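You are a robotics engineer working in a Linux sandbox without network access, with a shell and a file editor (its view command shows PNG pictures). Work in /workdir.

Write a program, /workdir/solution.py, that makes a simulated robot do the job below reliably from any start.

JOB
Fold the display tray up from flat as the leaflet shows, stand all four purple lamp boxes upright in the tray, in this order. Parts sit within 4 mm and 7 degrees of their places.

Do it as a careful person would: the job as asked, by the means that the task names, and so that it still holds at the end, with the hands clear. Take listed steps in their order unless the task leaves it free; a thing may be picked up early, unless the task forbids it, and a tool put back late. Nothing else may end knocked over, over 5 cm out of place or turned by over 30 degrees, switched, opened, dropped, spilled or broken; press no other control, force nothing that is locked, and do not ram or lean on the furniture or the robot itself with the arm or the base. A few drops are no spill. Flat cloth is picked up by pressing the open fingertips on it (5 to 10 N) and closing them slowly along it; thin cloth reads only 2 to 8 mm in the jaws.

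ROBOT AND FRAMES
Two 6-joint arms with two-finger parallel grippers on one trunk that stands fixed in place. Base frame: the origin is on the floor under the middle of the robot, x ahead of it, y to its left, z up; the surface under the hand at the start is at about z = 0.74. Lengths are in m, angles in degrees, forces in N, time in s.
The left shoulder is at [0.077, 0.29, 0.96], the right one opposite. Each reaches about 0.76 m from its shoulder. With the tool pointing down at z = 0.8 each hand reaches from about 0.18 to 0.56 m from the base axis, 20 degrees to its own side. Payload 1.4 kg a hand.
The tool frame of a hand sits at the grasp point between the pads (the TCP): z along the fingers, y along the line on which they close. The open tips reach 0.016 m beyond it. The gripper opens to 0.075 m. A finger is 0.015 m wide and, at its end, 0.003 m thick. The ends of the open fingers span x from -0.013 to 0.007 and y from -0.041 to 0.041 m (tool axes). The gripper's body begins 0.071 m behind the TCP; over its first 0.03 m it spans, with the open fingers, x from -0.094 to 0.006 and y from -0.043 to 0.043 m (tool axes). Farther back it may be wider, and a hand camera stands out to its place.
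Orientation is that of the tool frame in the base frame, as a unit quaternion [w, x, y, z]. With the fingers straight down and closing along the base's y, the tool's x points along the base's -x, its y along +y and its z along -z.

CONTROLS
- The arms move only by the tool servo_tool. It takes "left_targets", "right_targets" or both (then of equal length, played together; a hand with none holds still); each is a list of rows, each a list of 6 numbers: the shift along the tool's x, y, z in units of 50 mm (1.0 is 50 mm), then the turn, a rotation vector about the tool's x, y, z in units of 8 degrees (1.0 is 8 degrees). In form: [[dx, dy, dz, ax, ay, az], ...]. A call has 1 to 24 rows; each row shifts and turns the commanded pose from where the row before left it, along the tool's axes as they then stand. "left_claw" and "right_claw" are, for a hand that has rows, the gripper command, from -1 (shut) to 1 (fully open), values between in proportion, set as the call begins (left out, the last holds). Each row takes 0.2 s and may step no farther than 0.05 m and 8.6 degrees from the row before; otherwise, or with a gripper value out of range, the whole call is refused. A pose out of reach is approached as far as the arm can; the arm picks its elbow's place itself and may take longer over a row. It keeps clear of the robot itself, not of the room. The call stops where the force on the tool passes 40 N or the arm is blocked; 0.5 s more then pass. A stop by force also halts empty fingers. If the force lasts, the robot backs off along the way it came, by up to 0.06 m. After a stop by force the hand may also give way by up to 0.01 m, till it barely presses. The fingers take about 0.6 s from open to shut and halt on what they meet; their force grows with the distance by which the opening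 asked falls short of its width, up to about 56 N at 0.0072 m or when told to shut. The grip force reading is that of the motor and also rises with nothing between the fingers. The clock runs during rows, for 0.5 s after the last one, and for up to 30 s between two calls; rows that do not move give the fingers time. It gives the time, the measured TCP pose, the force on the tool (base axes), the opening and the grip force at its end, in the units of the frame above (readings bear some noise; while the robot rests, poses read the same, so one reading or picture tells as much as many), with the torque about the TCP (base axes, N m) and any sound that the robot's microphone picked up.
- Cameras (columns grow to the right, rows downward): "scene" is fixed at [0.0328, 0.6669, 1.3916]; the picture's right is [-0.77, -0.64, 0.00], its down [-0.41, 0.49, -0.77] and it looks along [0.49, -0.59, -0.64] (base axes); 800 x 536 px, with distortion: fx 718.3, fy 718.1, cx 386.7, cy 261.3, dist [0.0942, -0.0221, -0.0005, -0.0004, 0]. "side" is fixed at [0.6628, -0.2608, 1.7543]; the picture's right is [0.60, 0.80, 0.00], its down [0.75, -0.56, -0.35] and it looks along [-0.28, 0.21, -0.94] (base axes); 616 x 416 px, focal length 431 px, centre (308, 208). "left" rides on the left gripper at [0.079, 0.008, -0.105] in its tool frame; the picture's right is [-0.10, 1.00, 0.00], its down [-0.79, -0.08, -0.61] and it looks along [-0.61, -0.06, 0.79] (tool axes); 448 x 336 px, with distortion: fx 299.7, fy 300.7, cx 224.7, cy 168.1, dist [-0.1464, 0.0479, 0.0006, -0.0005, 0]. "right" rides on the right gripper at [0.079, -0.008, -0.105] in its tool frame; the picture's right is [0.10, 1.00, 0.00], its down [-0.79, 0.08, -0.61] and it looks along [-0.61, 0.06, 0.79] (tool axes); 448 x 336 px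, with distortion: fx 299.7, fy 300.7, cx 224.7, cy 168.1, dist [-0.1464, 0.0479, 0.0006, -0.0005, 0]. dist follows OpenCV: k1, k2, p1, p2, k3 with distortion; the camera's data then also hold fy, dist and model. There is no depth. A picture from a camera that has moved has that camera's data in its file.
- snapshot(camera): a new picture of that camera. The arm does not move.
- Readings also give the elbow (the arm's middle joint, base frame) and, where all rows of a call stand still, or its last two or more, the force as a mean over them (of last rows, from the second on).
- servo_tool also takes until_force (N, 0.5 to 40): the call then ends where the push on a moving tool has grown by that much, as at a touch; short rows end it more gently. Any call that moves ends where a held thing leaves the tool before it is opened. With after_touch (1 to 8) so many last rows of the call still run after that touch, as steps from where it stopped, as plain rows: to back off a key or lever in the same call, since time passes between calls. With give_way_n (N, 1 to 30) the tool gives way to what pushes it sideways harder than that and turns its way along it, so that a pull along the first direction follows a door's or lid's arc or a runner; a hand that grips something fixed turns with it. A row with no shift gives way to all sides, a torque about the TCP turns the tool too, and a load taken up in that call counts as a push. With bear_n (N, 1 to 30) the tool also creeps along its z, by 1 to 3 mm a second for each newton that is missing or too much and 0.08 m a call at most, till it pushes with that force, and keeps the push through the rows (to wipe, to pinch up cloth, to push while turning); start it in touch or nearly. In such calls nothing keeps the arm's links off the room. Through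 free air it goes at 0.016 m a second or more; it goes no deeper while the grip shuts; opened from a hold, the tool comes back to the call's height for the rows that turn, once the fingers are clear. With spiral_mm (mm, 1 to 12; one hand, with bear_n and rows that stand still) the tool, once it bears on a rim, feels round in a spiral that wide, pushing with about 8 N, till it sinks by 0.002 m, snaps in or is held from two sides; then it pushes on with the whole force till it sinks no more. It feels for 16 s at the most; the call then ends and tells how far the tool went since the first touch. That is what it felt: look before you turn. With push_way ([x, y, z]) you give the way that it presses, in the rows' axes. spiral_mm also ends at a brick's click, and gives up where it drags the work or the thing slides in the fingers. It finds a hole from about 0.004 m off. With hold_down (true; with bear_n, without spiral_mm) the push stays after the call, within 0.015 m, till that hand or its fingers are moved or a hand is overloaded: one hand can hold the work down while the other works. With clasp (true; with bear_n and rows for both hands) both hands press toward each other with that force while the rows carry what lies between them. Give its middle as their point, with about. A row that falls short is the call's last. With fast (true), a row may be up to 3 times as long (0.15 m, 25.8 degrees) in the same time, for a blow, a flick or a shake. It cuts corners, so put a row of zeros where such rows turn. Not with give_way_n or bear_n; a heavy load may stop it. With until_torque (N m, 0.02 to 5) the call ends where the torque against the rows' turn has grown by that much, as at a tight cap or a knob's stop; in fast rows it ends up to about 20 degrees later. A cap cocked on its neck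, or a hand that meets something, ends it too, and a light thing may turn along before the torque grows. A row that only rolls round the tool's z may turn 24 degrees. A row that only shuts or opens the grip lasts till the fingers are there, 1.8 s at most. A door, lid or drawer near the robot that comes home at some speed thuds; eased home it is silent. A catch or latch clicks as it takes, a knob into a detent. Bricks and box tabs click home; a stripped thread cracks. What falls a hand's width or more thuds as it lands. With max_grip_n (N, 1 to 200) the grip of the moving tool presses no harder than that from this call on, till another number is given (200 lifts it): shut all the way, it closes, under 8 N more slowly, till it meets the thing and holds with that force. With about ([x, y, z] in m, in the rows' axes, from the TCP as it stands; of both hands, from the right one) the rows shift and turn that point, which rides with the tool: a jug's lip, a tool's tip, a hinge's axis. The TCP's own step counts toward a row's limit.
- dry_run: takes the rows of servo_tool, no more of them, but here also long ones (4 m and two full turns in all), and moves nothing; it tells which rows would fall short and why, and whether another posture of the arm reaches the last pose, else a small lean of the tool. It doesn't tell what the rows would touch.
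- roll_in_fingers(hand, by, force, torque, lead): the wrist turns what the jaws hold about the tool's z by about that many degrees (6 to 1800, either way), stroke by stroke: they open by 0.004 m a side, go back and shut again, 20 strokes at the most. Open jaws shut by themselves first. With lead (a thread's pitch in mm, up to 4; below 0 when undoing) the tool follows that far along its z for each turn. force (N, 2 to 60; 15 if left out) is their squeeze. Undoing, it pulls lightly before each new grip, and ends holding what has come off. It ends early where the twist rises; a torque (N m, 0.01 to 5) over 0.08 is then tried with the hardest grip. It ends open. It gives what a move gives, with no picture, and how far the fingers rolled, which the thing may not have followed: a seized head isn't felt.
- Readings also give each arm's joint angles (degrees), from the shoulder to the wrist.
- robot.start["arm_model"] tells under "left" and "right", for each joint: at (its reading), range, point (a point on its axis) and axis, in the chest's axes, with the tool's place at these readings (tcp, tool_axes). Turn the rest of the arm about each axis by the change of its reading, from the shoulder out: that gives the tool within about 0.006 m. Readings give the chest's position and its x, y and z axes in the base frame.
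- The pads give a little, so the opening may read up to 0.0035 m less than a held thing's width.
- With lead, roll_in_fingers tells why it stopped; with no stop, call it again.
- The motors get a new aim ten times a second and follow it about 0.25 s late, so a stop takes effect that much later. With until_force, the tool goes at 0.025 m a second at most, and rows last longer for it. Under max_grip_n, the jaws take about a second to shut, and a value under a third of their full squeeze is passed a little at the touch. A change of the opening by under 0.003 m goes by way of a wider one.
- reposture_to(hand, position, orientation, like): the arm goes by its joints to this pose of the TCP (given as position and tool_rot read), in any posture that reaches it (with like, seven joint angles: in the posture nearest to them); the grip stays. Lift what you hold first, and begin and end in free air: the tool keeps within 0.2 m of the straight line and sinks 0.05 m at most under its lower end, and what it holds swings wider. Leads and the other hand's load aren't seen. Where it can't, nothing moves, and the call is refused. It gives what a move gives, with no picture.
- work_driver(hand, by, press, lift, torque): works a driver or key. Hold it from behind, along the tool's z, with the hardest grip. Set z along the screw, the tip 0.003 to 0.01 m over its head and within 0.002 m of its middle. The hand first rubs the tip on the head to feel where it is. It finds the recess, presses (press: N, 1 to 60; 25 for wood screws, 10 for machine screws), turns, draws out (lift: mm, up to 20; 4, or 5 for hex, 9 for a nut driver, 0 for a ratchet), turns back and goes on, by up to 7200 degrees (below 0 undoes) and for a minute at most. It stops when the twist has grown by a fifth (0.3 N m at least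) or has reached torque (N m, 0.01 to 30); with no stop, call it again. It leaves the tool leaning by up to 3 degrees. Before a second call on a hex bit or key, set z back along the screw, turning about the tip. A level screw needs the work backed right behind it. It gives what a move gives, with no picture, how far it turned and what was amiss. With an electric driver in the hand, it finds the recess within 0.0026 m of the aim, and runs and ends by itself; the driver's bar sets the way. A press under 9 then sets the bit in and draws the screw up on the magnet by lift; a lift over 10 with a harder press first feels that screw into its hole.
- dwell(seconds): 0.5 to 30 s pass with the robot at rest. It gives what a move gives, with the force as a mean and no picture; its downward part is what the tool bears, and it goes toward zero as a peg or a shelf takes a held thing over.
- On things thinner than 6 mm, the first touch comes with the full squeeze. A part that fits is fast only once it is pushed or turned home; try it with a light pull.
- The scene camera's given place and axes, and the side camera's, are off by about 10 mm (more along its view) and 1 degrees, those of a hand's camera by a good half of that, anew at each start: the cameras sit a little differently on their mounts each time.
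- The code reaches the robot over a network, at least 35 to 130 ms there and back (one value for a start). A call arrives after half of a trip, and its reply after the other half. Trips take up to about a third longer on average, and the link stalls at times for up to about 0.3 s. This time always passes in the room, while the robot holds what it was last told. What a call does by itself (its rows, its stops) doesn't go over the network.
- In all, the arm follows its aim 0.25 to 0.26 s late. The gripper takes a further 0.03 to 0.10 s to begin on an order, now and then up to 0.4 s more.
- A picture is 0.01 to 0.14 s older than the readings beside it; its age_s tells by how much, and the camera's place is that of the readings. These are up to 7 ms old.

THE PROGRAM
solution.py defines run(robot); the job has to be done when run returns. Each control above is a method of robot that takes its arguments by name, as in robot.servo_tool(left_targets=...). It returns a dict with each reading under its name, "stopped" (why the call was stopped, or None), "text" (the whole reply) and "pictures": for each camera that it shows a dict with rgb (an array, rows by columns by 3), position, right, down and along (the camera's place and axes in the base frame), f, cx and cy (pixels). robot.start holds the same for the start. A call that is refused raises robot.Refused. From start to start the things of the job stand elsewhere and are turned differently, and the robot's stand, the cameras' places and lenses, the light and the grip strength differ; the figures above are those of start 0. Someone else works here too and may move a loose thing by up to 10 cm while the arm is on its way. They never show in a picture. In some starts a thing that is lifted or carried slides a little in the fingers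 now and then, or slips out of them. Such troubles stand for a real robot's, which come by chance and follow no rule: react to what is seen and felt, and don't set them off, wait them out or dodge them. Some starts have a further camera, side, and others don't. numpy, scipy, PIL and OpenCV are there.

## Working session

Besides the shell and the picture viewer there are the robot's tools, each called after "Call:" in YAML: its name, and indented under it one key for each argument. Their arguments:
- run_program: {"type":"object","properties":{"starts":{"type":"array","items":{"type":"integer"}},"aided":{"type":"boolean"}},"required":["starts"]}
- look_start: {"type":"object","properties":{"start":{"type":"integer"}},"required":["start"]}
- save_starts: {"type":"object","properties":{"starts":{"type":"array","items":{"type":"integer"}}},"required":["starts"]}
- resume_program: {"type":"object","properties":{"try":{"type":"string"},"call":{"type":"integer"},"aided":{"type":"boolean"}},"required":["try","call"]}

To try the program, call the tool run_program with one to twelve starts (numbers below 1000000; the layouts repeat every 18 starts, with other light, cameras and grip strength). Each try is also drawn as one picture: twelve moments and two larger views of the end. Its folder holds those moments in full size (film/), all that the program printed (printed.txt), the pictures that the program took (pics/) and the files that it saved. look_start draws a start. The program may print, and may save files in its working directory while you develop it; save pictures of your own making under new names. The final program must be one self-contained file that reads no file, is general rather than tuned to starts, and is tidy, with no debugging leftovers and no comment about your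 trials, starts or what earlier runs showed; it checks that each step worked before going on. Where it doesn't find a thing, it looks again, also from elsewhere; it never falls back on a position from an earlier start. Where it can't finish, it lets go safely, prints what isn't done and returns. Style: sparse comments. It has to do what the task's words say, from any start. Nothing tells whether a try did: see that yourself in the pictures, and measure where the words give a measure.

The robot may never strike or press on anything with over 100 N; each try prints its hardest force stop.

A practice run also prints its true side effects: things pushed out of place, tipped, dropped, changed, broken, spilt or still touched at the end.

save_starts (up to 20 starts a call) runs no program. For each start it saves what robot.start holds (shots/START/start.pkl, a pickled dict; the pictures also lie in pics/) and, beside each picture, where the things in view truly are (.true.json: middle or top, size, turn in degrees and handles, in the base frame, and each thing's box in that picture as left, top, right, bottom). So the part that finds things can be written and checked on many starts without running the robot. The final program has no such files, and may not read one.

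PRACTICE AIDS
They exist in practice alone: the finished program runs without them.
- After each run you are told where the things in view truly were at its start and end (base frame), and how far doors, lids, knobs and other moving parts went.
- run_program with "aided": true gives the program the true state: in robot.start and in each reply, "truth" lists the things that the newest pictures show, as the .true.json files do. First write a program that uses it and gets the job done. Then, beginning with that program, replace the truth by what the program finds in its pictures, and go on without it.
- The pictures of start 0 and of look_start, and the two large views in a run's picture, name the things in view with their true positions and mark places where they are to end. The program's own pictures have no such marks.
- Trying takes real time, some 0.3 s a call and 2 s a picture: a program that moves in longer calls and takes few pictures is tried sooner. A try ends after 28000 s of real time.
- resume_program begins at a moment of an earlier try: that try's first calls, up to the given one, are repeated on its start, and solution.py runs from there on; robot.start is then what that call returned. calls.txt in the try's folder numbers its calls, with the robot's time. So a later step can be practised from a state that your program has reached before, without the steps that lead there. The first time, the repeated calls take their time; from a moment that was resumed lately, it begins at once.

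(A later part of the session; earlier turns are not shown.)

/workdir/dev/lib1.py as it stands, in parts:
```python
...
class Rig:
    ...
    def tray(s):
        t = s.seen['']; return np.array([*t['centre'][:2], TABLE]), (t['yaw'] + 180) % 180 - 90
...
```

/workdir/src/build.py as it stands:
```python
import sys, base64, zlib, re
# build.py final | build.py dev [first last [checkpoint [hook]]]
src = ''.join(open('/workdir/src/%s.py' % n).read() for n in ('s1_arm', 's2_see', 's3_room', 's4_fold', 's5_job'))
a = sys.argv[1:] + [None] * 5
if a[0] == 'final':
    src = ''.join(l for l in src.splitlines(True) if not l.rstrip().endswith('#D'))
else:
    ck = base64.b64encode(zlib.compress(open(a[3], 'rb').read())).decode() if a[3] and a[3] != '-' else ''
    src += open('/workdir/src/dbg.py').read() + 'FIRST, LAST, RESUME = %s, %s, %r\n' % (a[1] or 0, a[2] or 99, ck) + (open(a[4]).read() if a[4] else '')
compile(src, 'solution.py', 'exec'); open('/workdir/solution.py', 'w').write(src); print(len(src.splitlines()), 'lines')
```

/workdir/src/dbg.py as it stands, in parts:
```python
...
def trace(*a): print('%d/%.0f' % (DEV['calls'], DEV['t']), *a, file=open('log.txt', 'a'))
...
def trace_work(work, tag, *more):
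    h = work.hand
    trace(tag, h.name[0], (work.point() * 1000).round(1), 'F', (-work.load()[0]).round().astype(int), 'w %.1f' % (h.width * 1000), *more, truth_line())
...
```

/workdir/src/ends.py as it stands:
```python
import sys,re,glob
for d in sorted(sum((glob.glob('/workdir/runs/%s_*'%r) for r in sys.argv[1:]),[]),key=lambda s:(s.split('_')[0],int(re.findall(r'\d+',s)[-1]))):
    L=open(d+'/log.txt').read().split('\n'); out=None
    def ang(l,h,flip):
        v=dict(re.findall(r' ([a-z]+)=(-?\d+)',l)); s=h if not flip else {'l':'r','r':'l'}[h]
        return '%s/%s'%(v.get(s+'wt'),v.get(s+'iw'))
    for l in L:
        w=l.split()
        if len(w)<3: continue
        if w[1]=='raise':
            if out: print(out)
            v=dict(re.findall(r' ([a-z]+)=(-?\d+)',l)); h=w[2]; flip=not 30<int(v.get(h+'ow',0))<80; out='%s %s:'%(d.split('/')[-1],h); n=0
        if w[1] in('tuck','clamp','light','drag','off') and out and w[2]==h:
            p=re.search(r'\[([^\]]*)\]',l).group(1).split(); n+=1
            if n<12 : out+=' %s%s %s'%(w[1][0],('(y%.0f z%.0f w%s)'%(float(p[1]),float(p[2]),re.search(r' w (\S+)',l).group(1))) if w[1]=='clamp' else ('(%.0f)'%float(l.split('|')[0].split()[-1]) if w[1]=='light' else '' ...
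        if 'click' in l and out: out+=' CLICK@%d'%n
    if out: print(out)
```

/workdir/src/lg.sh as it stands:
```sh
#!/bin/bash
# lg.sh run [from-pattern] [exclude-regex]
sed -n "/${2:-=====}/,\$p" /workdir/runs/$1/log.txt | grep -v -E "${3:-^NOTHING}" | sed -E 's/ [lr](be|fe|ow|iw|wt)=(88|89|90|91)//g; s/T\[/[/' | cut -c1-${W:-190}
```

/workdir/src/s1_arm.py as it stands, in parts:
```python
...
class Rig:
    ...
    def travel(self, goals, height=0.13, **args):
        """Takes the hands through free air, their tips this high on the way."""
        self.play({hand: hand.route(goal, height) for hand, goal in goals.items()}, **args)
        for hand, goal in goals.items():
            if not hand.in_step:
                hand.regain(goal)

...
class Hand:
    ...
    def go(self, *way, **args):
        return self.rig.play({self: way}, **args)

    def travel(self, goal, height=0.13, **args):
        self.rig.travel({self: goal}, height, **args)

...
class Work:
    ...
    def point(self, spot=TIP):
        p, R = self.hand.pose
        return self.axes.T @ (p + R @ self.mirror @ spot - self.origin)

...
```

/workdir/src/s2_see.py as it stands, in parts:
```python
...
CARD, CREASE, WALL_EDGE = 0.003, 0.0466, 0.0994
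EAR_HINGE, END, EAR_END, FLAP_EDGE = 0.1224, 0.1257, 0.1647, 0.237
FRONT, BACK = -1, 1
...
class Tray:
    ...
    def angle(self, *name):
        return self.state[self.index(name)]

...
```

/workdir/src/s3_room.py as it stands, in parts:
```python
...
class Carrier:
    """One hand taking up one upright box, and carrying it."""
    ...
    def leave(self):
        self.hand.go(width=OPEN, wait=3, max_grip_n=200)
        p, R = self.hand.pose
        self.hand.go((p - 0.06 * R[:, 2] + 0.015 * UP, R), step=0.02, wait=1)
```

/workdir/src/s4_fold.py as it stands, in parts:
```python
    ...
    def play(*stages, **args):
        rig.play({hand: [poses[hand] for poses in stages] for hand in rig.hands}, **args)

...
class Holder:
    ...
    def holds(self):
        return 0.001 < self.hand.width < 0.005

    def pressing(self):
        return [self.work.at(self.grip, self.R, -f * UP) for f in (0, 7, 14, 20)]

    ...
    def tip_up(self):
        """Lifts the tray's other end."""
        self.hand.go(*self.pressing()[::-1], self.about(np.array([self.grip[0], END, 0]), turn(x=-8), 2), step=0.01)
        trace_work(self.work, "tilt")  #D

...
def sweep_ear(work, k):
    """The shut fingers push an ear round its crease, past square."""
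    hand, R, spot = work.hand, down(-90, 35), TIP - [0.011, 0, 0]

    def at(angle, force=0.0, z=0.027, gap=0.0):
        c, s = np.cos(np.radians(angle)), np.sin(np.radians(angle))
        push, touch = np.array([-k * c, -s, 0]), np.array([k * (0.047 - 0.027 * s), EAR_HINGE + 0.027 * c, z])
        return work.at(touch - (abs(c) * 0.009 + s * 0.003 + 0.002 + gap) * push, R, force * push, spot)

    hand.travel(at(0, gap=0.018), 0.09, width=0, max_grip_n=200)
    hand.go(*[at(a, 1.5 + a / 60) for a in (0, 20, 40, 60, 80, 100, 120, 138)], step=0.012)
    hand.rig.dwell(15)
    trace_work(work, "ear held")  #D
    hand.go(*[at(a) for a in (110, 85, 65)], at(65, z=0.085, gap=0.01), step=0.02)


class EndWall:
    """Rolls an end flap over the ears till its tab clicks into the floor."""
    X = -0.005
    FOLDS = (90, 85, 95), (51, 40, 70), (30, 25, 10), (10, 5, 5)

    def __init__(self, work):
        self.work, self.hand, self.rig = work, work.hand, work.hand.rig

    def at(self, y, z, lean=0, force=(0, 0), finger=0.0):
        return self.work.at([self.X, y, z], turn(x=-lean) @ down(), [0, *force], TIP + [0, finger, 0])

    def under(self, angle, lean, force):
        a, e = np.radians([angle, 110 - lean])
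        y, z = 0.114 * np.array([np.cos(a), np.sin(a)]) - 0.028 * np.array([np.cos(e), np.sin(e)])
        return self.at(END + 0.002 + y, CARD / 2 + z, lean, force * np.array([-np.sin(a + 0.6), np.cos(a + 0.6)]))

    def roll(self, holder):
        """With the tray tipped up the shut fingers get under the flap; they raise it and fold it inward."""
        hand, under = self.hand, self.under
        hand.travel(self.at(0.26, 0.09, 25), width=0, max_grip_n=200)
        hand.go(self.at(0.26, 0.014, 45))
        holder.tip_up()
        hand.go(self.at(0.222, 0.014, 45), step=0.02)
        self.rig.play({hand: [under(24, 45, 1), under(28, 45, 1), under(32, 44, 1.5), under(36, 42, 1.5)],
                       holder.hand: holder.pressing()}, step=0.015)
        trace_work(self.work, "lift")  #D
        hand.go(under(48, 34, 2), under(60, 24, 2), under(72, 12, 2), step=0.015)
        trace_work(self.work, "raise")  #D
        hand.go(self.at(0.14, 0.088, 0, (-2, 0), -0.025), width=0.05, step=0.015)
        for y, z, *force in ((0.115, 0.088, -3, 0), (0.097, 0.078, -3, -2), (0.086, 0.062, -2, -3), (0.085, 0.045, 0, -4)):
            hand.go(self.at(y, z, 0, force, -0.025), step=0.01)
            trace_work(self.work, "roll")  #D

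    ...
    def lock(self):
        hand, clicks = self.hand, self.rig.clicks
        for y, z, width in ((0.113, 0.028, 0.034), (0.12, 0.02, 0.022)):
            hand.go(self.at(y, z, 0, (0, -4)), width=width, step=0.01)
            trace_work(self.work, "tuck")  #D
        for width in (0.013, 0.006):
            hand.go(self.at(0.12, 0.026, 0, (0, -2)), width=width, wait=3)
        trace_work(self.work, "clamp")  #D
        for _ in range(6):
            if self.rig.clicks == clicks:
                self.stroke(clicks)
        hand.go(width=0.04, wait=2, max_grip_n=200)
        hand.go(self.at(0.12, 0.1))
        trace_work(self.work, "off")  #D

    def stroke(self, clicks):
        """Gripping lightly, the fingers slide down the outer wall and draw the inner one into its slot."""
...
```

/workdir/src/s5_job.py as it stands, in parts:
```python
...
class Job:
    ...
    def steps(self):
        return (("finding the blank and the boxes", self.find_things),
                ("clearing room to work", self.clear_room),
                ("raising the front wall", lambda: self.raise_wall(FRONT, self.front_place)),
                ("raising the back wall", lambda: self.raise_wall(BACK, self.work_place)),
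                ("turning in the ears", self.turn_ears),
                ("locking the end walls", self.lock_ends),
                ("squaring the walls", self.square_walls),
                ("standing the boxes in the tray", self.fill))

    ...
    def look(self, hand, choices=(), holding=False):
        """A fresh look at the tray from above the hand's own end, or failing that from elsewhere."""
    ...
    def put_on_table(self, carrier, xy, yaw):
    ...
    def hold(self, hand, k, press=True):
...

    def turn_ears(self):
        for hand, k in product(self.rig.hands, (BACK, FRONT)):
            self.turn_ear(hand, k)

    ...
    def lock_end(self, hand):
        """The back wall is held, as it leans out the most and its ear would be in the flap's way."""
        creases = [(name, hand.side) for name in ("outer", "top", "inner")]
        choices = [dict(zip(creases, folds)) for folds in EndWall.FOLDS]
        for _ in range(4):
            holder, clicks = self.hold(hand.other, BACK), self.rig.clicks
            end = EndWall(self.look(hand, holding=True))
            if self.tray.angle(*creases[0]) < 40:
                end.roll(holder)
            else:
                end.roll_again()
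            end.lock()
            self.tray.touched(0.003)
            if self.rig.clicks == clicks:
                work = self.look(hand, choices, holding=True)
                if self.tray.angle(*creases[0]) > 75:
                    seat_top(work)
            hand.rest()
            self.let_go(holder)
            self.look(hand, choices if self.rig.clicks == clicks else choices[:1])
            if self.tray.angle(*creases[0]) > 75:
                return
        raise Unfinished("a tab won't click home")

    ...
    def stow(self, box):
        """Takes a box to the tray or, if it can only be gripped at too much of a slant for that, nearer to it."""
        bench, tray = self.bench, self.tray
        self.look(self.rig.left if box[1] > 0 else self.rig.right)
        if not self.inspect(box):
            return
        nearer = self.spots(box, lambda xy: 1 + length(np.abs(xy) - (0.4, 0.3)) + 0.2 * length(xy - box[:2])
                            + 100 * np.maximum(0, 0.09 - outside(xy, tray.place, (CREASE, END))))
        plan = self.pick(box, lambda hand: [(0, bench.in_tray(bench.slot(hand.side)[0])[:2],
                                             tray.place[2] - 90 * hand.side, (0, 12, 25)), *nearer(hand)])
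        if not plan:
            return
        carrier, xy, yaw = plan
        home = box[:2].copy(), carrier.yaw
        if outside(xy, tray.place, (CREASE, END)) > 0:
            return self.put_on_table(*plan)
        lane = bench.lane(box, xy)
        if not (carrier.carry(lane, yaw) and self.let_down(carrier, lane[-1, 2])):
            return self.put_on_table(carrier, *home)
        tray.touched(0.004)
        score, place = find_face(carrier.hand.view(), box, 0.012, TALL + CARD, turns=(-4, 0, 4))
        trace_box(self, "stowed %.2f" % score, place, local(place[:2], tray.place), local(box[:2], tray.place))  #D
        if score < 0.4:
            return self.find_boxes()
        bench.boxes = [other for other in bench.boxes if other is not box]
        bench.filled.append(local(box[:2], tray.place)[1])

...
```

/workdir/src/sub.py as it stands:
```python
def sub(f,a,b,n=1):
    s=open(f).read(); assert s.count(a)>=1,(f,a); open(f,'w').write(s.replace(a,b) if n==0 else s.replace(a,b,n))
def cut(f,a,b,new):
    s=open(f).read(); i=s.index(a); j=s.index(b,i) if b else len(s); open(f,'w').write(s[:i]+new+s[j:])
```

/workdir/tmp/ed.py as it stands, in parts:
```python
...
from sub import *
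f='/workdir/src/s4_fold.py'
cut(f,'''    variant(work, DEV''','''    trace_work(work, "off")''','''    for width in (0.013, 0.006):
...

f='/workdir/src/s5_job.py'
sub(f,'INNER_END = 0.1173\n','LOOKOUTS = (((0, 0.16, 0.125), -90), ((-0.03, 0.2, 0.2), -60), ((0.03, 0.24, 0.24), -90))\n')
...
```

```bash
cd /workdir/src; grep -E "ear held r" -A2 /workdir/runs/058_start25/log.txt | sed -E 's/ l[bf]e=[0-9]+//g' | cut -c1-150; grep -h -A1 "ear held" /workdir/runs/05[68]*/log.txt | grep choices | python3 -c "
import sys,re
print(sorted(int(m[2])-int(m[0]) for m in (re.findall(r'-?\d+',l.split('choices')[1]) for l in sys.stdin)))"; python3 ends.py 058 2>/dev/null | cut -c1-150 | head -30
```

```text
208/426 ear held r [ 30.1 112.1  25.3] F [ 3 -1  1] w 0.0 | bw=90 fw=85 rbe=137 T[0.411, -0.016, 0, 0]
211/430 choices [(239, 0), (261, 85)]
211/430 fit r sur 0 hits 120 sh 0.92 fw=86 bw=90 rbe=85 [0.407 -0.006 1.1] | bw=90 fw=85 rbe=82 T[0.411, -0.016, 0, 0]
--
225/469 ear held r [-31.  110.2  23.2] F [-1 -2 -2] w 0.0 | bw=79 fw=90 rbe=82 rfe=154 T[0.41, -0.017, 0, 0]
228/473 choices [(149, 0), (135, 85)]
228/473 fit r sur 1 hits 94 sh 0.76 fw=90 rfe=4 bw=79 rbe=85 [0.406 -0.006 1.3] | bw=79 fw=90 rbe=82 rfe=92 T[0.41, -0.017, 0, 0]
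--
242/511 ear held r [-33.6 108.8  24.6] F [-2 -1 -1] w 0.0 | bw=79 fw=90 rbe=82 rfe=160 T[0.411, -0.017, -1, 0]
245/516 choices [(214, 0), (241, 85)]
245/516 fit r sur 0 hits 105 sh 0.90 fw=90 rfe=85 bw=79 rbe=85 [0.407 -0.007 1.1] | bw=79 fw=90 rbe=82 rfe=96 T[0.411, -0.017, -1, 0]
[-14, 20, 21, 22, 22, 22, 22, 23, 23, 23, 23, 23, 23, 23, 23, 23, 23, 23, 23, 23, 24, 24, 24, 24, 24, 24, 25, 25, 25, 25, 25, 25, 25, 25, 25, 26, 26, 26, 26, 26, 26, 26, 26, 26, 27, 27, 27, 27, 27, 27, 27, 27, 27, 28, 28, 28, 28, 28, 28, 28, 28, 28, 28, 28, 28, 28, 28, 28, 37]
058_start21 r: t 94/44 t 94/64 c(y122 z21 w8.8) 79/102 l(28) 80/100 CLICK@4 l(8) 80/100 o 80/99
058_start21 l: t 96/38 t 96/62 c(y122 z26 w8.6) 69/111 l(6) 69/111 CLICK@4 d 86/94 o 85/94
058_start22 r: t 99/36 t 99/58 c(y120 z26 w8.6) 68/112 l(8) 69/111 CLICK@4 d 85/95 o 85/94
058_start22 l: t 99/35 t 99/58 c(y124 z26 w8.6) 68/112 l(40) 69/111 l(29) 71/109 l(30) 72/108 l(28) 70/110 l(10) 68/112 CLICK@8 d 88/93 o 87/92
058_start23 r: t 98/37 t 98/59 c(y122 z23 w8.5) 68/112 l(8) 68/112 CLICK@4 d 88/92 o 87/92
058_start23 l: t 98/37 t 98/60 c(y124 z24 w8.6) 69/111 l(21) 69/111 d 73/107 CLICK@5 d 81/99 o 81/98
058_start25 r: t 97/41 t 94/67 c(y121 z21 w8.6) 69/111 l(27) 71/109 l(28) 76/104 l(9) 77/103 CLICK@6 d 89/92 o 88/92
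058_start25 l: t 98/36 t 98/60 c(y123 z27 w8.6) 71/109 l(29) 73/107 l(26) 76/104 l(8) 77/104 CLICK@6 d 87/93 o 86/93
058_start27 r: t 93/45 t 93/68 c(y121 z19 w8.8) 68/112 l(18) 70/110 d 70/110 CLICK@5 d 81/100 o 80/99
058_start27 l: t 94/42 t 93/66 c(y122 z24 w8.6) 67/113 l(18) 68/112 d 69/111 CLICK@5 d 81/100 o 80/99
058_start28 r: t 99/39 t 99/59 c(y120 z26 w8.7) 68/112 l(24) 68/112 d 68/112 d 77/104 CLICK@6 d 84/97 o 83/96
058_start28 l: t 98/42 t 98/59 c(y126 z26 w8.9) 68/112 l(6) 67/113 CLICK@4 d 88/92 o 87/92
058_start29 r: t 98/39 t 98/59 c(y121 z23 w8.6) 68/112 l(8) 70/110 CLICK@4 d 90/90 o 89/90
058_start29 l: t 98/35 t 98/60 c(y122 z24 w8.6) 69/111 l(4) 71/105 d 70/107 l(8) 69/111 CLICK@6 d 88/93 o 87/92
058_start30 r: t 99/36 t 99/58 c(y120 z23 w8.7) 68/112 l(9) 69/111 CLICK@4 d 86/94 o 86/94
058_start30 l: t 86/94 t 86/94 c(y123 z21 w4.9) 86/94 l(6) 86/94 d 86/94 d 86/94 l(8) 86/94 d 86/94 l(8) 86/94 d 86/94 l(9) 86/94
058_start30 l: t 86/94 t 86/94 c(y118 z37 w5.3) 86/94 l(12) 86/94 d 86/94 d 86/94 d 86/94 l(0) 86/94 d 86/94 l(0) 86/94 d 86/94
058_start30 l: t 86/94 t 86/94 c(y120 z21 w4.9) 86/94 l(0) 86/94 d 86/94 l(0) 86/94 d 86/94 l(40) 86/94 l(0) 86/94 d 86/94 l(0) 86/94
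058_start30 l: t 85/94 t 85/94 c(y120 z20 w6.8) 85/94 l(0) 85/94 d 85/94 l(0) 85/94 d 85/94 l(0) 85/94 d 85/94 l(0) 85/94 d 85/94
058_start31 r: t 98/40 t 97/62 c(y122 z22 w8.8) 71/109 l(8) 77/103 CLICK@4 d 90/91 o 89/90
058_start31 l: t 99/36 t 98/61 c(y122 z23 w8.8) 69/111 l(5) 70/111 CLICK@4 d 88/92 o 87/92
058_start32 r: t 98/39 t 97/62 c(y120 z17 w8.6) 69/111 l(17) 69/111 d 72/108 CLICK@5 d 85/96 o 85/94
058_start32 l: t 98/39 t 97/62 c(y122 z24 w8.6) 68/112 l(36) 69/111 l(8) 69/111 CLICK@5 d 84/97 o 83/96
058_start34 r: t 98/40 t 97/62 c(y121 z20 w8.6) 69/111 l(18) 70/110 CLICK@4 d 81/100 o 80/99
058_start34 l: t 98/38 t 96/64 c(y122 z20 w8.6) 68/112 l(2) 71/104 d 71/106 l(20) 69/111 d 70/110 CLICK@7 d 82/99 o 81/98
058_start35 r: t 98/41 t 99/59 c(y121 z26 w8.8) 70/110 l(26) 69/111 l(8) 69/111 CLICK@5 d 88/92 o 87/92
058_start35 l: t 99/36 t 98/59 c(y123 z27 w8.4) 68/112 l(9) 69/111 CLICK@4 d 86/94 o 86/94
```

```bash
cd /workdir/src; python3 - <<'E'
from sub import *
sub('s4_fold.py','hand.go(*[at(a, 1.5 + a / 60) for a in (0, 20, 40, 60, 80, 100, 120, 138)], step=0.012)','hand.go(*[at(a, 1.5 + a / 60) for a in (0, 20, 40, 60, 80, 100, 120, 135, 149)], step=0.012)')
sub('s4_fold.py','hand.go(*[at(a) for a in (110, 85, 65)]','hand.go(*[at(a) for a in (130, 110, 85, 65)]')
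cut('s4_fold.py','    def under(self','        trace_work(self.work, "lift")','''    def roll(self, holder, bent):
        """With the tray tipped up the shut fingers get under the flap; they raise it and fold it inward.

        A flap that is already bent farther out is lifted close to its root."""
        hand, (radius, overlap) = self.hand, (0.045, 0) if bent else (0.114, 0.028)

        def under(angle, lean, force):
            a, e = np.radians([angle, 110 - lean])
            y, z = radius * np.array([np.cos(a), np.sin(a)]) - overlap * np.array([np.cos(e), np.sin(e)])
            return self.at(END + 0.002 + y, CARD / 2 + z, lean, force * np.array([-np.sin(a + 0.6), np.cos(a + 0.6)]))

        hand.travel(self.at(0.26, 0.09, 25), width=0, max_grip_n=200)
        hand.go(self.at(0.26, 0.014, 45))
        holder.tip_up()
        hand.go(self.at(0.17 if bent else 0.222, 0.014, 45), step=0.02)
        self.rig.play({hand: [under(24, 45, 1), under(28, 45, 1), under(32, 44, 1.5), under(36, 42, 1.5)],
                       holder.hand: holder.pressing()}, step=0.015)
''')
sub('s4_fold.py','''            if self.rig.clicks == clicks:
                self.stroke(clicks)''','''            if self.rig.clicks == clicks and hand.width > 0.007:
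                self.stroke(clicks)''')
sub('s5_job.py','''        for _ in range(4):
            holder, clicks = self.hold(hand.other, BACK), self.rig.clicks
            end = EndWall(self.look(hand, holding=True))
            if self.tray.angle(*creases[0]) < 40:
                end.roll(holder)
''','''        for attempt in range(6):
            flat = self.tray.angle(*creases[0]) < 35
            if flat and attempt:
                self.turn_ears([hand])
            holder, clicks = self.hold(hand.other, BACK), self.rig.clicks
            end = EndWall(self.look(hand, holding=True))
            if flat:
                end.roll(holder, bent=attempt > 0)
''')
sub('s5_job.py','''    def turn_ears(self):
        for hand, k in product(self.rig.hands, (BACK, FRONT)):''','''    def turn_ears(self, hands):
        for hand, k in product(hands, (BACK, FRONT)):''')
sub('s5_job.py','("turning in the ears", self.turn_ears)','("turning in the ears", lambda: self.turn_ears(self.rig.hands))')
sub('s4_fold.py','FOLDS = (90, 85, 95), (51, 40, 70), (30, 25, 10), (10, 5, 5)','FOLDS = (90, 85, 95), (51, 40, 70), (48, 45, 15), (25, 25, 10), (2, 33, 2), (5, 3, 3)')
E
python3 build.py dev 5 7 ../runs/058_start30/ck_locking_the_end.pkl
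```

```text
1589 lines
```

Call:
resume_program:
  try: "058_start30"
  call: 258
  aided: true

```text
start 30: the program ran to its end; ended at 870 s after 217 calls; force stops 2, the hardest at 50 N; side effects: none; picture: runs/059_start30/film.png
truly, at the start (base frame, m): display tray middle [0.434, -0.17, 0.741], turned -110.0 degrees; purple lamp box middle [0.433, 0.214, 0.788], turned 74.0 degrees; purple lamp box middle [0.613, 0.187, 0.788], turned -77.0 degrees; purple lamp box middle [0.265, -0.244, 0.788], turned -109.0 degrees; purple lamp box middle [0.598, -0.22, 0.788], turned 24.0 degrees; display tray front wall middle [0.365, -0.145, 0.741], turned to -0.0 degrees (shut 90.0, open 0.0); display tray right front ear middle [0.317, -0.279, 0.741], turned to 0.0 degrees (shut 90.0, open 0.0); display tray right outer wall middle [0.381, -0.313, 0.741], turned to 0.0 degrees (shut 90.0, open 0.0); display tray back wall middle [0.502, -0.196, 0.741], turned to -0.0 degrees (shut 90.0, open 0.0); display tray right wall top middle [0.37, -0.341, 0.741], turned to -0.0 degrees (shut 90.0, open 0.0); display tray left front ear middle [0.416, -0.012, 0.741], turned to 0.0 degrees (shut 90.0, open 0.0); display tray right back ear middle [0.451, -0.329, 0.741], turned to 0.0 degrees (shut 90.0, open 0.0); display tray right inner wall middle [0.36, -0.369, 0.741], turned to -0.0 degrees (shut 90.0, open 0.0); display tray left outer wall middle [0.487, -0.027, 0.741], turned to 0.0 degrees (shut 90.0, open 0.0); display tray left wall top middle [0.497, 0.001, 0.741], turned to -0.0 degrees (shut 90.0, open 0.0); display tray left back ear middle [0.55, -0.062, 0.741], turned to 0.0 degrees (shut 90.0, open 0.0)
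truly, at the end (base frame, m): display tray middle [0.341, 0.006, 0.741], turned -85.0 degrees; purple lamp box middle [0.554, 0.277, 0.788], turned 87.0 degrees; purple lamp box middle [0.613, 0.187, 0.788], turned -77.0 degrees; purple lamp box middle [0.261, -0.5, 0.788], turned -134.0 degrees; purple lamp box middle [0.496, -0.494, 0.788], turned -24.0 degrees; display tray left wall top middle [0.329, 0.128, 0.794], turned to 92.1 degrees (shut 90.0, open 0.0); display tray right wall top middle [0.352, -0.116, 0.794], turned to 91.0 degrees (shut 90.0, open 0.0); display tray left outer wall middle [0.329, 0.132, 0.768], turned to 89.5 degrees (shut 90.0, open 0.0); display tray left front ear middle [0.303, 0.126, 0.766], turned to 90.0 degrees (shut 90.0, open 0.0); display tray right front ear middle [0.326, -0.118, 0.766], turned to 89.4 degrees (shut 90.0, open 0.0); display tray left inner wall middle [0.33, 0.125, 0.769], turned to 87.2 degrees (shut 90.0, open 0.0); display tray right outer wall middle [0.352, -0.119, 0.768], turned to 89.5 degrees (shut 90.0, open 0.0); display tray left back ear middle [0.355, 0.131, 0.766], turned to 90.0 degrees (shut 90.0, open 0.0); display tray right inner wall middle [0.351, -0.112, 0.769], turned to 88.2 degrees (shut 90.0, open 0.0); display tray right back ear middle [0.378, -0.113, 0.766], turned to 89.4 degrees (shut 90.0, open 0.0); display tray front wall middle [0.295, 0.002, 0.768], turned to 91.4 degrees (shut 90.0, open 0.0)
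truly, parts that move: display tray front wall turns from 90 (shut) to 0 (open) degrees: -0 at the start, -0 to 144.1 on the way, 91.4 at the end; display tray right front ear turns from 90 (shut) to 0 (open) degrees: 0 at the start, -17.1 to 147.4 on the way, 89.4 at the end; display tray right outer wall turns from 90 (shut) to 0 (open) degrees: 0 at the start, 0 to 90.5 on the way, 89.5 at the end; display tray back wall turns from 90 (shut) to 0 (open) degrees: -0 at the start, -0 to 134.4 on the way, 91.4 at the end; display tray right wall top turns from 90 (shut) to 0 (open) degrees: -0 at the start, -0.1 to 99.2 on the way, 91 at the end; display tray left front ear turns from 90 (shut) to 0 (open) degrees: 0 at the start, -17.1 to 169.1 on the way, 90 at the end; display tray right back ear turns from 90 (shut) to 0 (open) degrees: 0 at the start, -0.2 to 138 on the way, 89.4 at the end; display tray right inner wall turns from 90 (shut) to 0 (open) degrees: -0 at the start, -0.1 to 112.1 on the way, 88.2 at the end
```

```bash
cd /workdir/src; W=150 ./lg.sh 059_start30 ===== "light|drag | r \[" | sed -E 's/ riw=9.//g; s/ rwt=8.//g; s/ r[bf]e=[0-9]+//g' | sed -n 10,62p | cut -c1-135
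```

```text
298/568 fit r sur 1 hits 139 sh 1.00 fw=87 lfe=86 bw=91 lbe=84 [0.361 -0.003 3.1] | bw=91 fw=86 lbe=71 lfe=83 rwt=8
303/576 fit l sur 0 hits 127 sh 0.97 fw=87 lfe=86 bw=90 lbe=84 [0.362 -0.004 3.5] | bw=91 fw=86 lbe=71 lfe=83 rwt=8
308/586 lift l [ -5.4 208.2  41.3] F [-1 -1  3] w 0.0 | bw=90 fw=86 lbe=72 lfe=83 liw=13 low=14 lwt=29 [0.348, 0.003, 4, 0]
309/588 raise l [ -4.7 158.2  83. ] F [1 0 1] w 0.0 | bw=90 fw=86 lbe=71 lfe=83 lwt=32 [0.348, 0.003, 4, 0]
311/591 roll l [ -1.2 125.1  90.6] F [ 5 -3  0] w 49.8 | bw=90 fw=86 lbe=71 lfe=83 lwt=32 [0.348, 0.003, 4, 0]
312/592 roll l [ -2.9 107.4  77.4] F [ 1  0 -1] w 49.8 | bw=90 fw=86 lbe=71 lfe=83 lwt=32 [0.348, 0.003, 4, 0]
313/593 roll l [ -5.7 102.9  57.8] F [ 0 -2  0] w 49.8 | bw=90 fw=86 lbe=71 lfe=83 lwt=32 [0.348, 0.003, 4, 0]
314/594 roll l [ -7.6 112.9  39.3] F [-2  2  0] w 49.8 | bw=90 fw=86 lbe=71 lfe=83 lwt=32 [0.348, 0.003, 4, 0]
315/595 tuck l [ -7.4 115.1  23.8] F [ 1  0 -1] w 33.4 | bw=90 fw=86 lbe=68 lfe=83 lwt=32 [0.348, 0.003, 4, 0]
316/596 tuck l [ -5.9 121.4  19.3] F [-1  1 -2] w 21.7 | bw=90 fw=86 lbe=58 lfe=83 lwt=32 [0.348, 0.003, 4, 0]
318/599 clamp l [ -7.9 123.7  20.1] F [0 0 1] w 5.3 | bw=90 fw=86 lbe=59 lwt=32 [0.348, 0.003, 4, 0]
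320/601 off l [ -6.4 121.8  96.2] F [ 0 -2  4] w 40.3 | bw=90 fw=86 lbe=57 lfe=83 lwt=32 [0.348, 0.003, 4, 0]
322/605 choices [(214, 90, 85, 95), (191, 51, 40, 70), (173, 48, 45, 15), (247, 25, 25, 10), (264, 2, 33, 2), (261, 5, 3, 3)]
322/605 fit l sur 1 hits 128 sh 0.98 fw=87 lfe=86 bw=90 lbe=84 lwt=32 liw=2 [0.362 -0.003 3.6] | bw=90 fw=86 lbe=57 lfe=83
329/618 choices [(189, 90, 85, 95), (170, 51, 40, 70), (155, 48, 45, 15), (227, 25, 25, 10), (256, 2, 33, 2), (240, 5, 3, 3)]
329/618 fit l sur 3 hits 168 sh 0.97 fw=87 lfe=86 bw=91 lbe=84 lwt=32 [0.358 -0.004 3.0] | bw=91 fw=86 lbe=57 lfe=83 lwt=3
332/622 fit r sur 1 hits 132 sh 1.00 fw=87 lfe=86 bw=91 lbe=84 lwt=32 [0.359 -0.004 3.2] | bw=91 fw=86 lbe=57 lfe=83 lwt=3
337/630 fit l sur 1 hits 130 sh 0.98 fw=87 lfe=86 bw=90 lbe=84 lwt=31 [0.359 -0.005 3.5] | bw=91 fw=86 lbe=57 lfe=83 lwt=3
340/652 ear held l [ 39.6 106.5  27.5] F [ 2 -1  0] w 0.0 | bw=91 fw=86 lbe=167 lfe=83 lwt=32 [0.345, 0.003, 4, 1]
343/656 choices [(235, 0), (260, 85)]
343/656 fit l sur 0 hits 127 sh 0.98 fw=87 lfe=86 bw=90 lbe=85 lwt=31 [0.359 -0.004 3.4] | bw=91 fw=86 lbe=100 lfe=83 lwt=
349/665 fit r sur 2 hits 132 sh 1.00 fw=87 lfe=86 bw=91 lbe=85 lwt=31 [0.359 -0.004 2.7] | bw=91 fw=86 lbe=100 lfe=83 lwt=
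354/673 fit l sur 1 hits 132 sh 0.97 fw=90 lfe=87 bw=91 lbe=85 lwt=30 [0.357 -0.005 3.1] | bw=91 fw=90 lbe=100 lfe=83 lwt=
357/694 ear held l [-36.9 104.7  23.4] F [-1 -1 -2] w 0.0 | bw=91 fw=90 lbe=100 lfe=169 lwt=32 [0.343, 0.003, 4, 0]
360/698 choices [(235, 0), (259, 85)]
360/698 fit l sur 0 hits 131 sh 0.96 fw=90 lfe=85 bw=91 lbe=85 lwt=30 [0.357 -0.005 3.4] | bw=91 fw=90 lbe=100 lfe=102 lwt
366/706 fit r sur 3 hits 133 sh 1.00 fw=92 lfe=85 bw=91 lbe=85 lwt=30 [0.357 -0.005 3.2] | bw=91 fw=91 lbe=100 lfe=102 lwt
371/714 fit l sur 0 hits 129 sh 0.98 fw=92 lfe=85 bw=90 lbe=85 lwt=30 [0.357 -0.005 3.5] | bw=91 fw=91 lbe=100 lfe=102 lwt
376/726 lift l [ -7.2 162.7  23.5] F [ 1 -1  3] w 0.0 | bw=91 fw=91 lbe=100 lfe=102 low=50 lwt=31 [0.341, 0.007, 4, 0]
377/727 raise l [ -6.4 139.5  43.1] F [ 2 -3  2] w 0.0 | bw=91 fw=91 lbe=100 lfe=102 low=84 lwt=31 [0.341, 0.007, 4, 0]
379/730 roll l [ -2.4 126.2  88.7] F [ 4 -4  0] w 50.2 | bw=91 fw=91 lbe=100 lfe=102 liw=3 lwt=44 [0.341, 0.007, 5, 0]
380/731 roll l [ -3.4 111.4  75.9] F [ 2 -3  0] w 50.2 | bw=91 fw=91 lbe=100 lfe=102 liw=7 lwt=60 [0.341, 0.007, 5, 0]
381/732 roll l [ -3.7 106.   59.9] F [ 1 -2 -1] w 50.2 | bw=91 fw=91 lbe=100 lfe=102 liw=10 lwt=76 [0.341, 0.007, 5, 0]
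382/733 roll l [ -3.5 106.9  54.1] F [-1  1 -9] w 50.2 | bw=91 fw=91 lbe=100 lfe=102 liw=10 lwt=83 [0.341, 0.007, 5, 0]
383/734 tuck l [ -3.7 113.   53.2] F [ -1   0 -18] w 34.6 | bw=91 fw=91 lbe=100 lfe=102 liw=9 lwt=86 [0.341, 0.007, 5, 0]
384/735 tuck l [ -3.5 119.7  53. ] F [ -1   0 -23] w 22.8 | bw=91 fw=91 lbe=101 lfe=102 liw=8 [0.341, 0.007, 5, 0]
386/738 clamp l [ -4.3 125.2  53.5] F [ -1  -2 -18] w 7.6 | bw=90 fw=91 lbe=102 lfe=102 liw=4 lwt=98 [0.341, 0.007, 5, 0]
388/741   STOP stopped in row 3 (left hand): the held thing left the tool; the commanded pose is now the measured one
390/743   STOP stopped in row 2 (left hand): the force on the tool passed its limit at 42 N (the readings are from after the stop); the
391/744   STOP stopped in row 4 (left hand): the force on the tool passed its limit at 50 N (the readings are from after the stop); the
394/748 off l [ -9.6 120.6  90.3] F [-4  0  2] w 39.9 | bw=90 fw=91 lbe=98 lfe=100 low=55 lwt=61 [0.34, 0.006, 4, 0]
397/753 choices [(171, 90, 85, 95), (174, 51, 40, 70), (187, 48, 45, 15), (180, 25, 25, 10), (175, 2, 33, 2), (173, 5, 3, 3)]
397/753 fit l sur 3 hits 114 sh 0.98 fw=92 lfe=85 bw=90 lbe=85 low=49 lwt=46 liw=16 [0.356 -0.002 4.1] | bw=90 fw=91 lbe=9
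405/765 choices [(187, 90, 85, 95), (219, 51, 40, 70), (212, 48, 45, 15), (180, 25, 25, 10), (183, 2, 33, 2), (182, 5, 3, 3)]
405/765 fit l sur 2 hits 133 sh 0.87 fw=92 lfe=85 bw=91 lbe=85 low=51 lwt=40 liw=70 [0.354 0.000 3.9] | bw=91 fw=91 lbe=98
408/771 fit r sur 0 hits 132 sh 1.00 fw=92 lfe=85 bw=91 lbe=85 low=51 lwt=40 liw=70 [0.354 0.000 3.9] | bw=91 fw=91 lbe=98
413/778 fit l sur 0 hits 90 sh 0.84 fw=92 lfe=85 bw=90 lbe=85 low=51 lwt=40 liw=70 [0.354 -0.000 4.3] | bw=91 fw=91 lbe=98
415/784 again l [ -4.2 184.1  44.7] F [ 0 -1 -3] w 50.2 | bw=91 fw=91 lbe=98 lfe=100 low=52 lwt=57 [0.34, 0.006, 5, 1]
416/785 again l [ -5.6 136.2  46. ] F [-1 -1  0] w 50.2 | bw=90 fw=91 lbe=98 lfe=100 low=80 lwt=68 [0.34, 0.006, 5, 0]
417/786 again l [ -6.7 110.6  55.4] F [ 0 -2  2] w 50.2 | bw=90 fw=91 lbe=98 lfe=100 lwt=58 [0.34, 0.006, 5, 0]
418/788 again l [ -7.  103.3  50.1] F [ 3 -3  1] w 50.2 | bw=90 fw=91 lbe=98 lfe=100 liw=4 lwt=80 [0.34, 0.006, 5, 0]
419/789 again l [ -6.6 108.   42.4] F [ 2 -2 -2] w 50.2 | bw=90 fw=91 lbe=98 lfe=100 liw=10 lwt=98 [0.34, 0.006, 5, 0]
420/790 tuck l [ -6.  110.1  29.6] F [ 0  0 -5] w 34.2 | bw=90 fw=91 lbe=97 lfe=99 liw=34 lwt=99 [0.34, 0.006, 5, 0]
```

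```bash
cd /workdir/src; python3 - <<'E'
from sub import *
cut('s4_fold.py','        for width in (0.013, 0.006):','        hand.go(width=0.04, wait=2, max_grip_n=200)','''        if self.work.point()[2] < 0.045:
            for width in (0.013, 0.006):
                hand.go(self.at(0.12, 0.026, 0, (0, -2)), width=width, wait=3)
            trace_work(self.work, "clamp")  #D
            for _ in range(6):
                if self.rig.clicks == clicks and hand.width > 0.007:
                    self.stroke(clicks)
''')
sub('s5_job.py','''            return self.put_on_table(carrier, *home)
''','''            if carrier.holds() or len(bench.filled) < 3:
                return self.put_on_table(carrier, *home)
            # The last box may have slipped right into its gap.
            carrier.leave()
''')
E
cat > h5.py <<'E'
def HOOK(job, steps):
    steady, done = Carrier.steady, set()
    def dropping(self):
        n = len(job.bench.filled)
        if n in (1, 3) and n not in done:
            done.add(n); trace('DROP'); self.hand.go(width=0.066, wait=3); self.hand.go(width=0, wait=4)
        return steady(self)
    Carrier.steady = dropping
    return steps
E
grep "===== standing" ../runs/058_start28/log.txt | cut -c1-30; python3 build.py dev 7 8 ../runs/058_start28/ck_standing_the_boxes.pkl h5.py
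```

```text
339/626 ===== standing the box
1602 lines
```

```bash
cd /workdir/src && ls && wc -l *.py && cat h5.py && cat build.py
```

```text
build.py
dbg.py
ends.py
h1.py
h2.py
h3.py
h4.py
h5.py
lg.sh
mv.py
off.py
s1_arm.py
s2_see.py
s3_room.py
s4_fold.py
s5_job.py
sm.sh
sub.py
t1.py
t2.py
t3.py
t4.py
t5.py
t6.py
t7.py
t8.py
walls.py
   10 build.py
   64 dbg.py
   17 ends.py
   45 h1.py
   28 h2.py
    7 h3.py
   18 h4.py
    9 h5.py
   12 mv.py
   22 off.py
  267 s1_arm.py
  307 s2_see.py
  217 s3_room.py
  309 s4_fold.py
  428 s5_job.py
    4 sub.py
   24 t1.py
   23 t2.py
    8 t3.py
   23 t4.py
    9 t5.py
    9 t6.py
    7 t7.py
   14 t8.py
   18 walls.py
 1899 total
def HOOK(job, steps):
    steady, done = Carrier.steady, set()
    def dropping(self):
        n = len(job.bench.filled)
        if n in (1, 3) and n not in done:
            done.add(n); trace('DROP'); self.hand.go(width=0.066, wait=3); self.hand.go(width=0, wait=4)
        return steady(self)
    Carrier.steady = dropping
    return steps
import sys, base64, zlib, re
# build.py final | build.py dev [first last [checkpoint [hook]]]
src = ''.join(open('/workdir/src/%s.py' % n).read() for n in ('s1_arm', 's2_see', 's3_room', 's4_fold', 's5_job'))
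a = sys.argv[1:] + [None] * 5
if a[0] == 'final':
    src = ''.join(l for l in src.splitlines(True) if not l.rstrip().endswith('#D'))
else:
    ck = base64.b64encode(zlib.compress(open(a[3], 'rb').read())).decode() if a[3] and a[3] != '-' else ''
    src += open('/workdir/src/dbg.py').read() + 'FIRST, LAST, RESUME = %s, %s, %r\n' % (a[1] or 0, a[2] or 99, ck) + (open(a[4]).read() if a[4] else '')
compile(src, 'solution.py', 'exec'); open('/workdir/solution.py', 'w').write(src); print(len(src.splitlines()), 'lines')
```

Call:
resume_program:
  try: "058_start28"
  call: 339
  aided: true

```text
start 28: the program ran to its end; ended at 828 s after 134 calls; force stops 0; side effects: none; picture: runs/060_start28/film.png
truly, at the start (base frame, m): display tray middle [0.446, -0.045, 0.741], turned -79.0 degrees; purple lamp box middle [0.259, 0.069, 0.788], turned 120.0 degrees; purple lamp box middle [0.492, 0.241, 0.788], turned 106.0 degrees; purple lamp box middle [0.327, -0.347, 0.788], turned 111.0 degrees; purple lamp box middle [0.366, -0.457, 0.788], turned 82.0 degrees; display tray right front ear middle [0.404, -0.199, 0.741], turned to 0.0 degrees (shut 90.0, open 0.0); display tray right inner wall middle [0.488, -0.253, 0.741], turned to -0.0 degrees (shut 90.0, open 0.0); display tray right wall top middle [0.482, -0.224, 0.741], turned to -0.0 degrees (shut 90.0, open 0.0); display tray right outer wall middle [0.476, -0.195, 0.741], turned to 0.0 degrees (shut 90.0, open 0.0); display tray right back ear middle [0.544, -0.171, 0.741], turned to 0.0 degrees (shut 90.0, open 0.0); display tray front wall middle [0.374, -0.06, 0.741], turned to -0.0 degrees (shut 90.0, open 0.0); display tray back wall middle [0.518, -0.031, 0.741],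 turned to -0.0 degrees (shut 90.0, open 0.0); display tray left inner wall middle [0.404, 0.162, 0.741], turned to -0.0 degrees (shut 90.0, open 0.0); display tray left wall top middle [0.41, 0.133, 0.741], turned to -0.0 degrees (shut 90.0, open 0.0); display tray left outer wall middle [0.416, 0.104, 0.741], turned to 0.0 degrees (shut 90.0, open 0.0); display tray left front ear middle [0.348, 0.08, 0.741], turned to 0.0 degrees (shut 90.0, open 0.0)
truly, at the end (base frame, m): display tray middle [0.364, -0.004, 0.741], turned -85.0 degrees; purple lamp box middle [0.36, 0.026, 0.791], turned 97.0 degrees; purple lamp box middle [0.357, 0.084, 0.791], turned 6.0 degrees; purple lamp box middle [0.365, -0.039, 0.791], turned -175.0 degrees; purple lamp box middle [0.373, -0.093, 0.791], turned 95.0 degrees; display tray right wall top middle [0.375, -0.127, 0.795], turned to 89.8 degrees (shut 90.0, open 0.0); display tray left wall top middle [0.353, 0.118, 0.794], turned to 90.7 degrees (shut 90.0, open 0.0); display tray right front ear middle [0.349, -0.129, 0.766], turned to 89.4 degrees (shut 90.0, open 0.0); display tray right outer wall middle [0.375, -0.13, 0.768], turned to 89.5 degrees (shut 90.0, open 0.0); display tray right inner wall middle [0.375, -0.123, 0.769], turned to 89.4 degrees (shut 90.0, open 0.0); display tray left outer wall middle [0.352, 0.121, 0.768], turned to 89.5 degrees (shut 90.0, open 0.0); display tray left front ear middle [0.327, 0.115, 0.766], turned to 89.4 degrees (shut 90.0, open 0.0); display tray left inner wall middle [0.353, 0.114, 0.769], turned to 88.5 degrees (shut 90.0, open 0.0); display tray right back ear middle [0.401, -0.124, 0.766], turned to 89.4 degrees (shut 90.0, open 0.0); display tray left back ear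 middle [0.378, 0.12, 0.766], turned to 89.4 degrees (shut 90.0, open 0.0); display tray front wall middle [0.318, -0.009, 0.768], turned to 91.4 degrees (shut 90.0, open 0.0)
truly, parts that move: display tray right front ear turns from 90 (shut) to 0 (open) degrees: 0 at the start, -14.5 to 152.8 on the way, 89.4 at the end; display tray right inner wall turns from 90 (shut) to 0 (open) degrees: -0 at the start, -0 to 112.2 on the way, 89.4 at the end; display tray right wall top turns from 90 (shut) to 0 (open) degrees: -0 at the start, -0 to 98.8 on the way, 89.8 at the end; display tray right outer wall turns from 90 (shut) to 0 (open) degrees: 0 at the start, 0 to 90.5 on the way, 89.5 at the end; display tray right back ear turns from 90 (shut) to 0 (open) degrees: 0 at the start, 0 to 144.2 on the way, 89.4 at the end; display tray front wall turns from 90 (shut) to 0 (open) degrees: -0 at the start, -0 to 143.5 on the way, 91.4 at the end; display tray back wall turns from 90 (shut) to 0 (open) degrees: -0 at the start, -0 to 133.1 on the way, 91.4 at the end; display tray left inner wall turns from 90 (shut) to 0 (open) degrees: -0 at the start, -0 to 112.9 on the way, 88.5 at the end
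```

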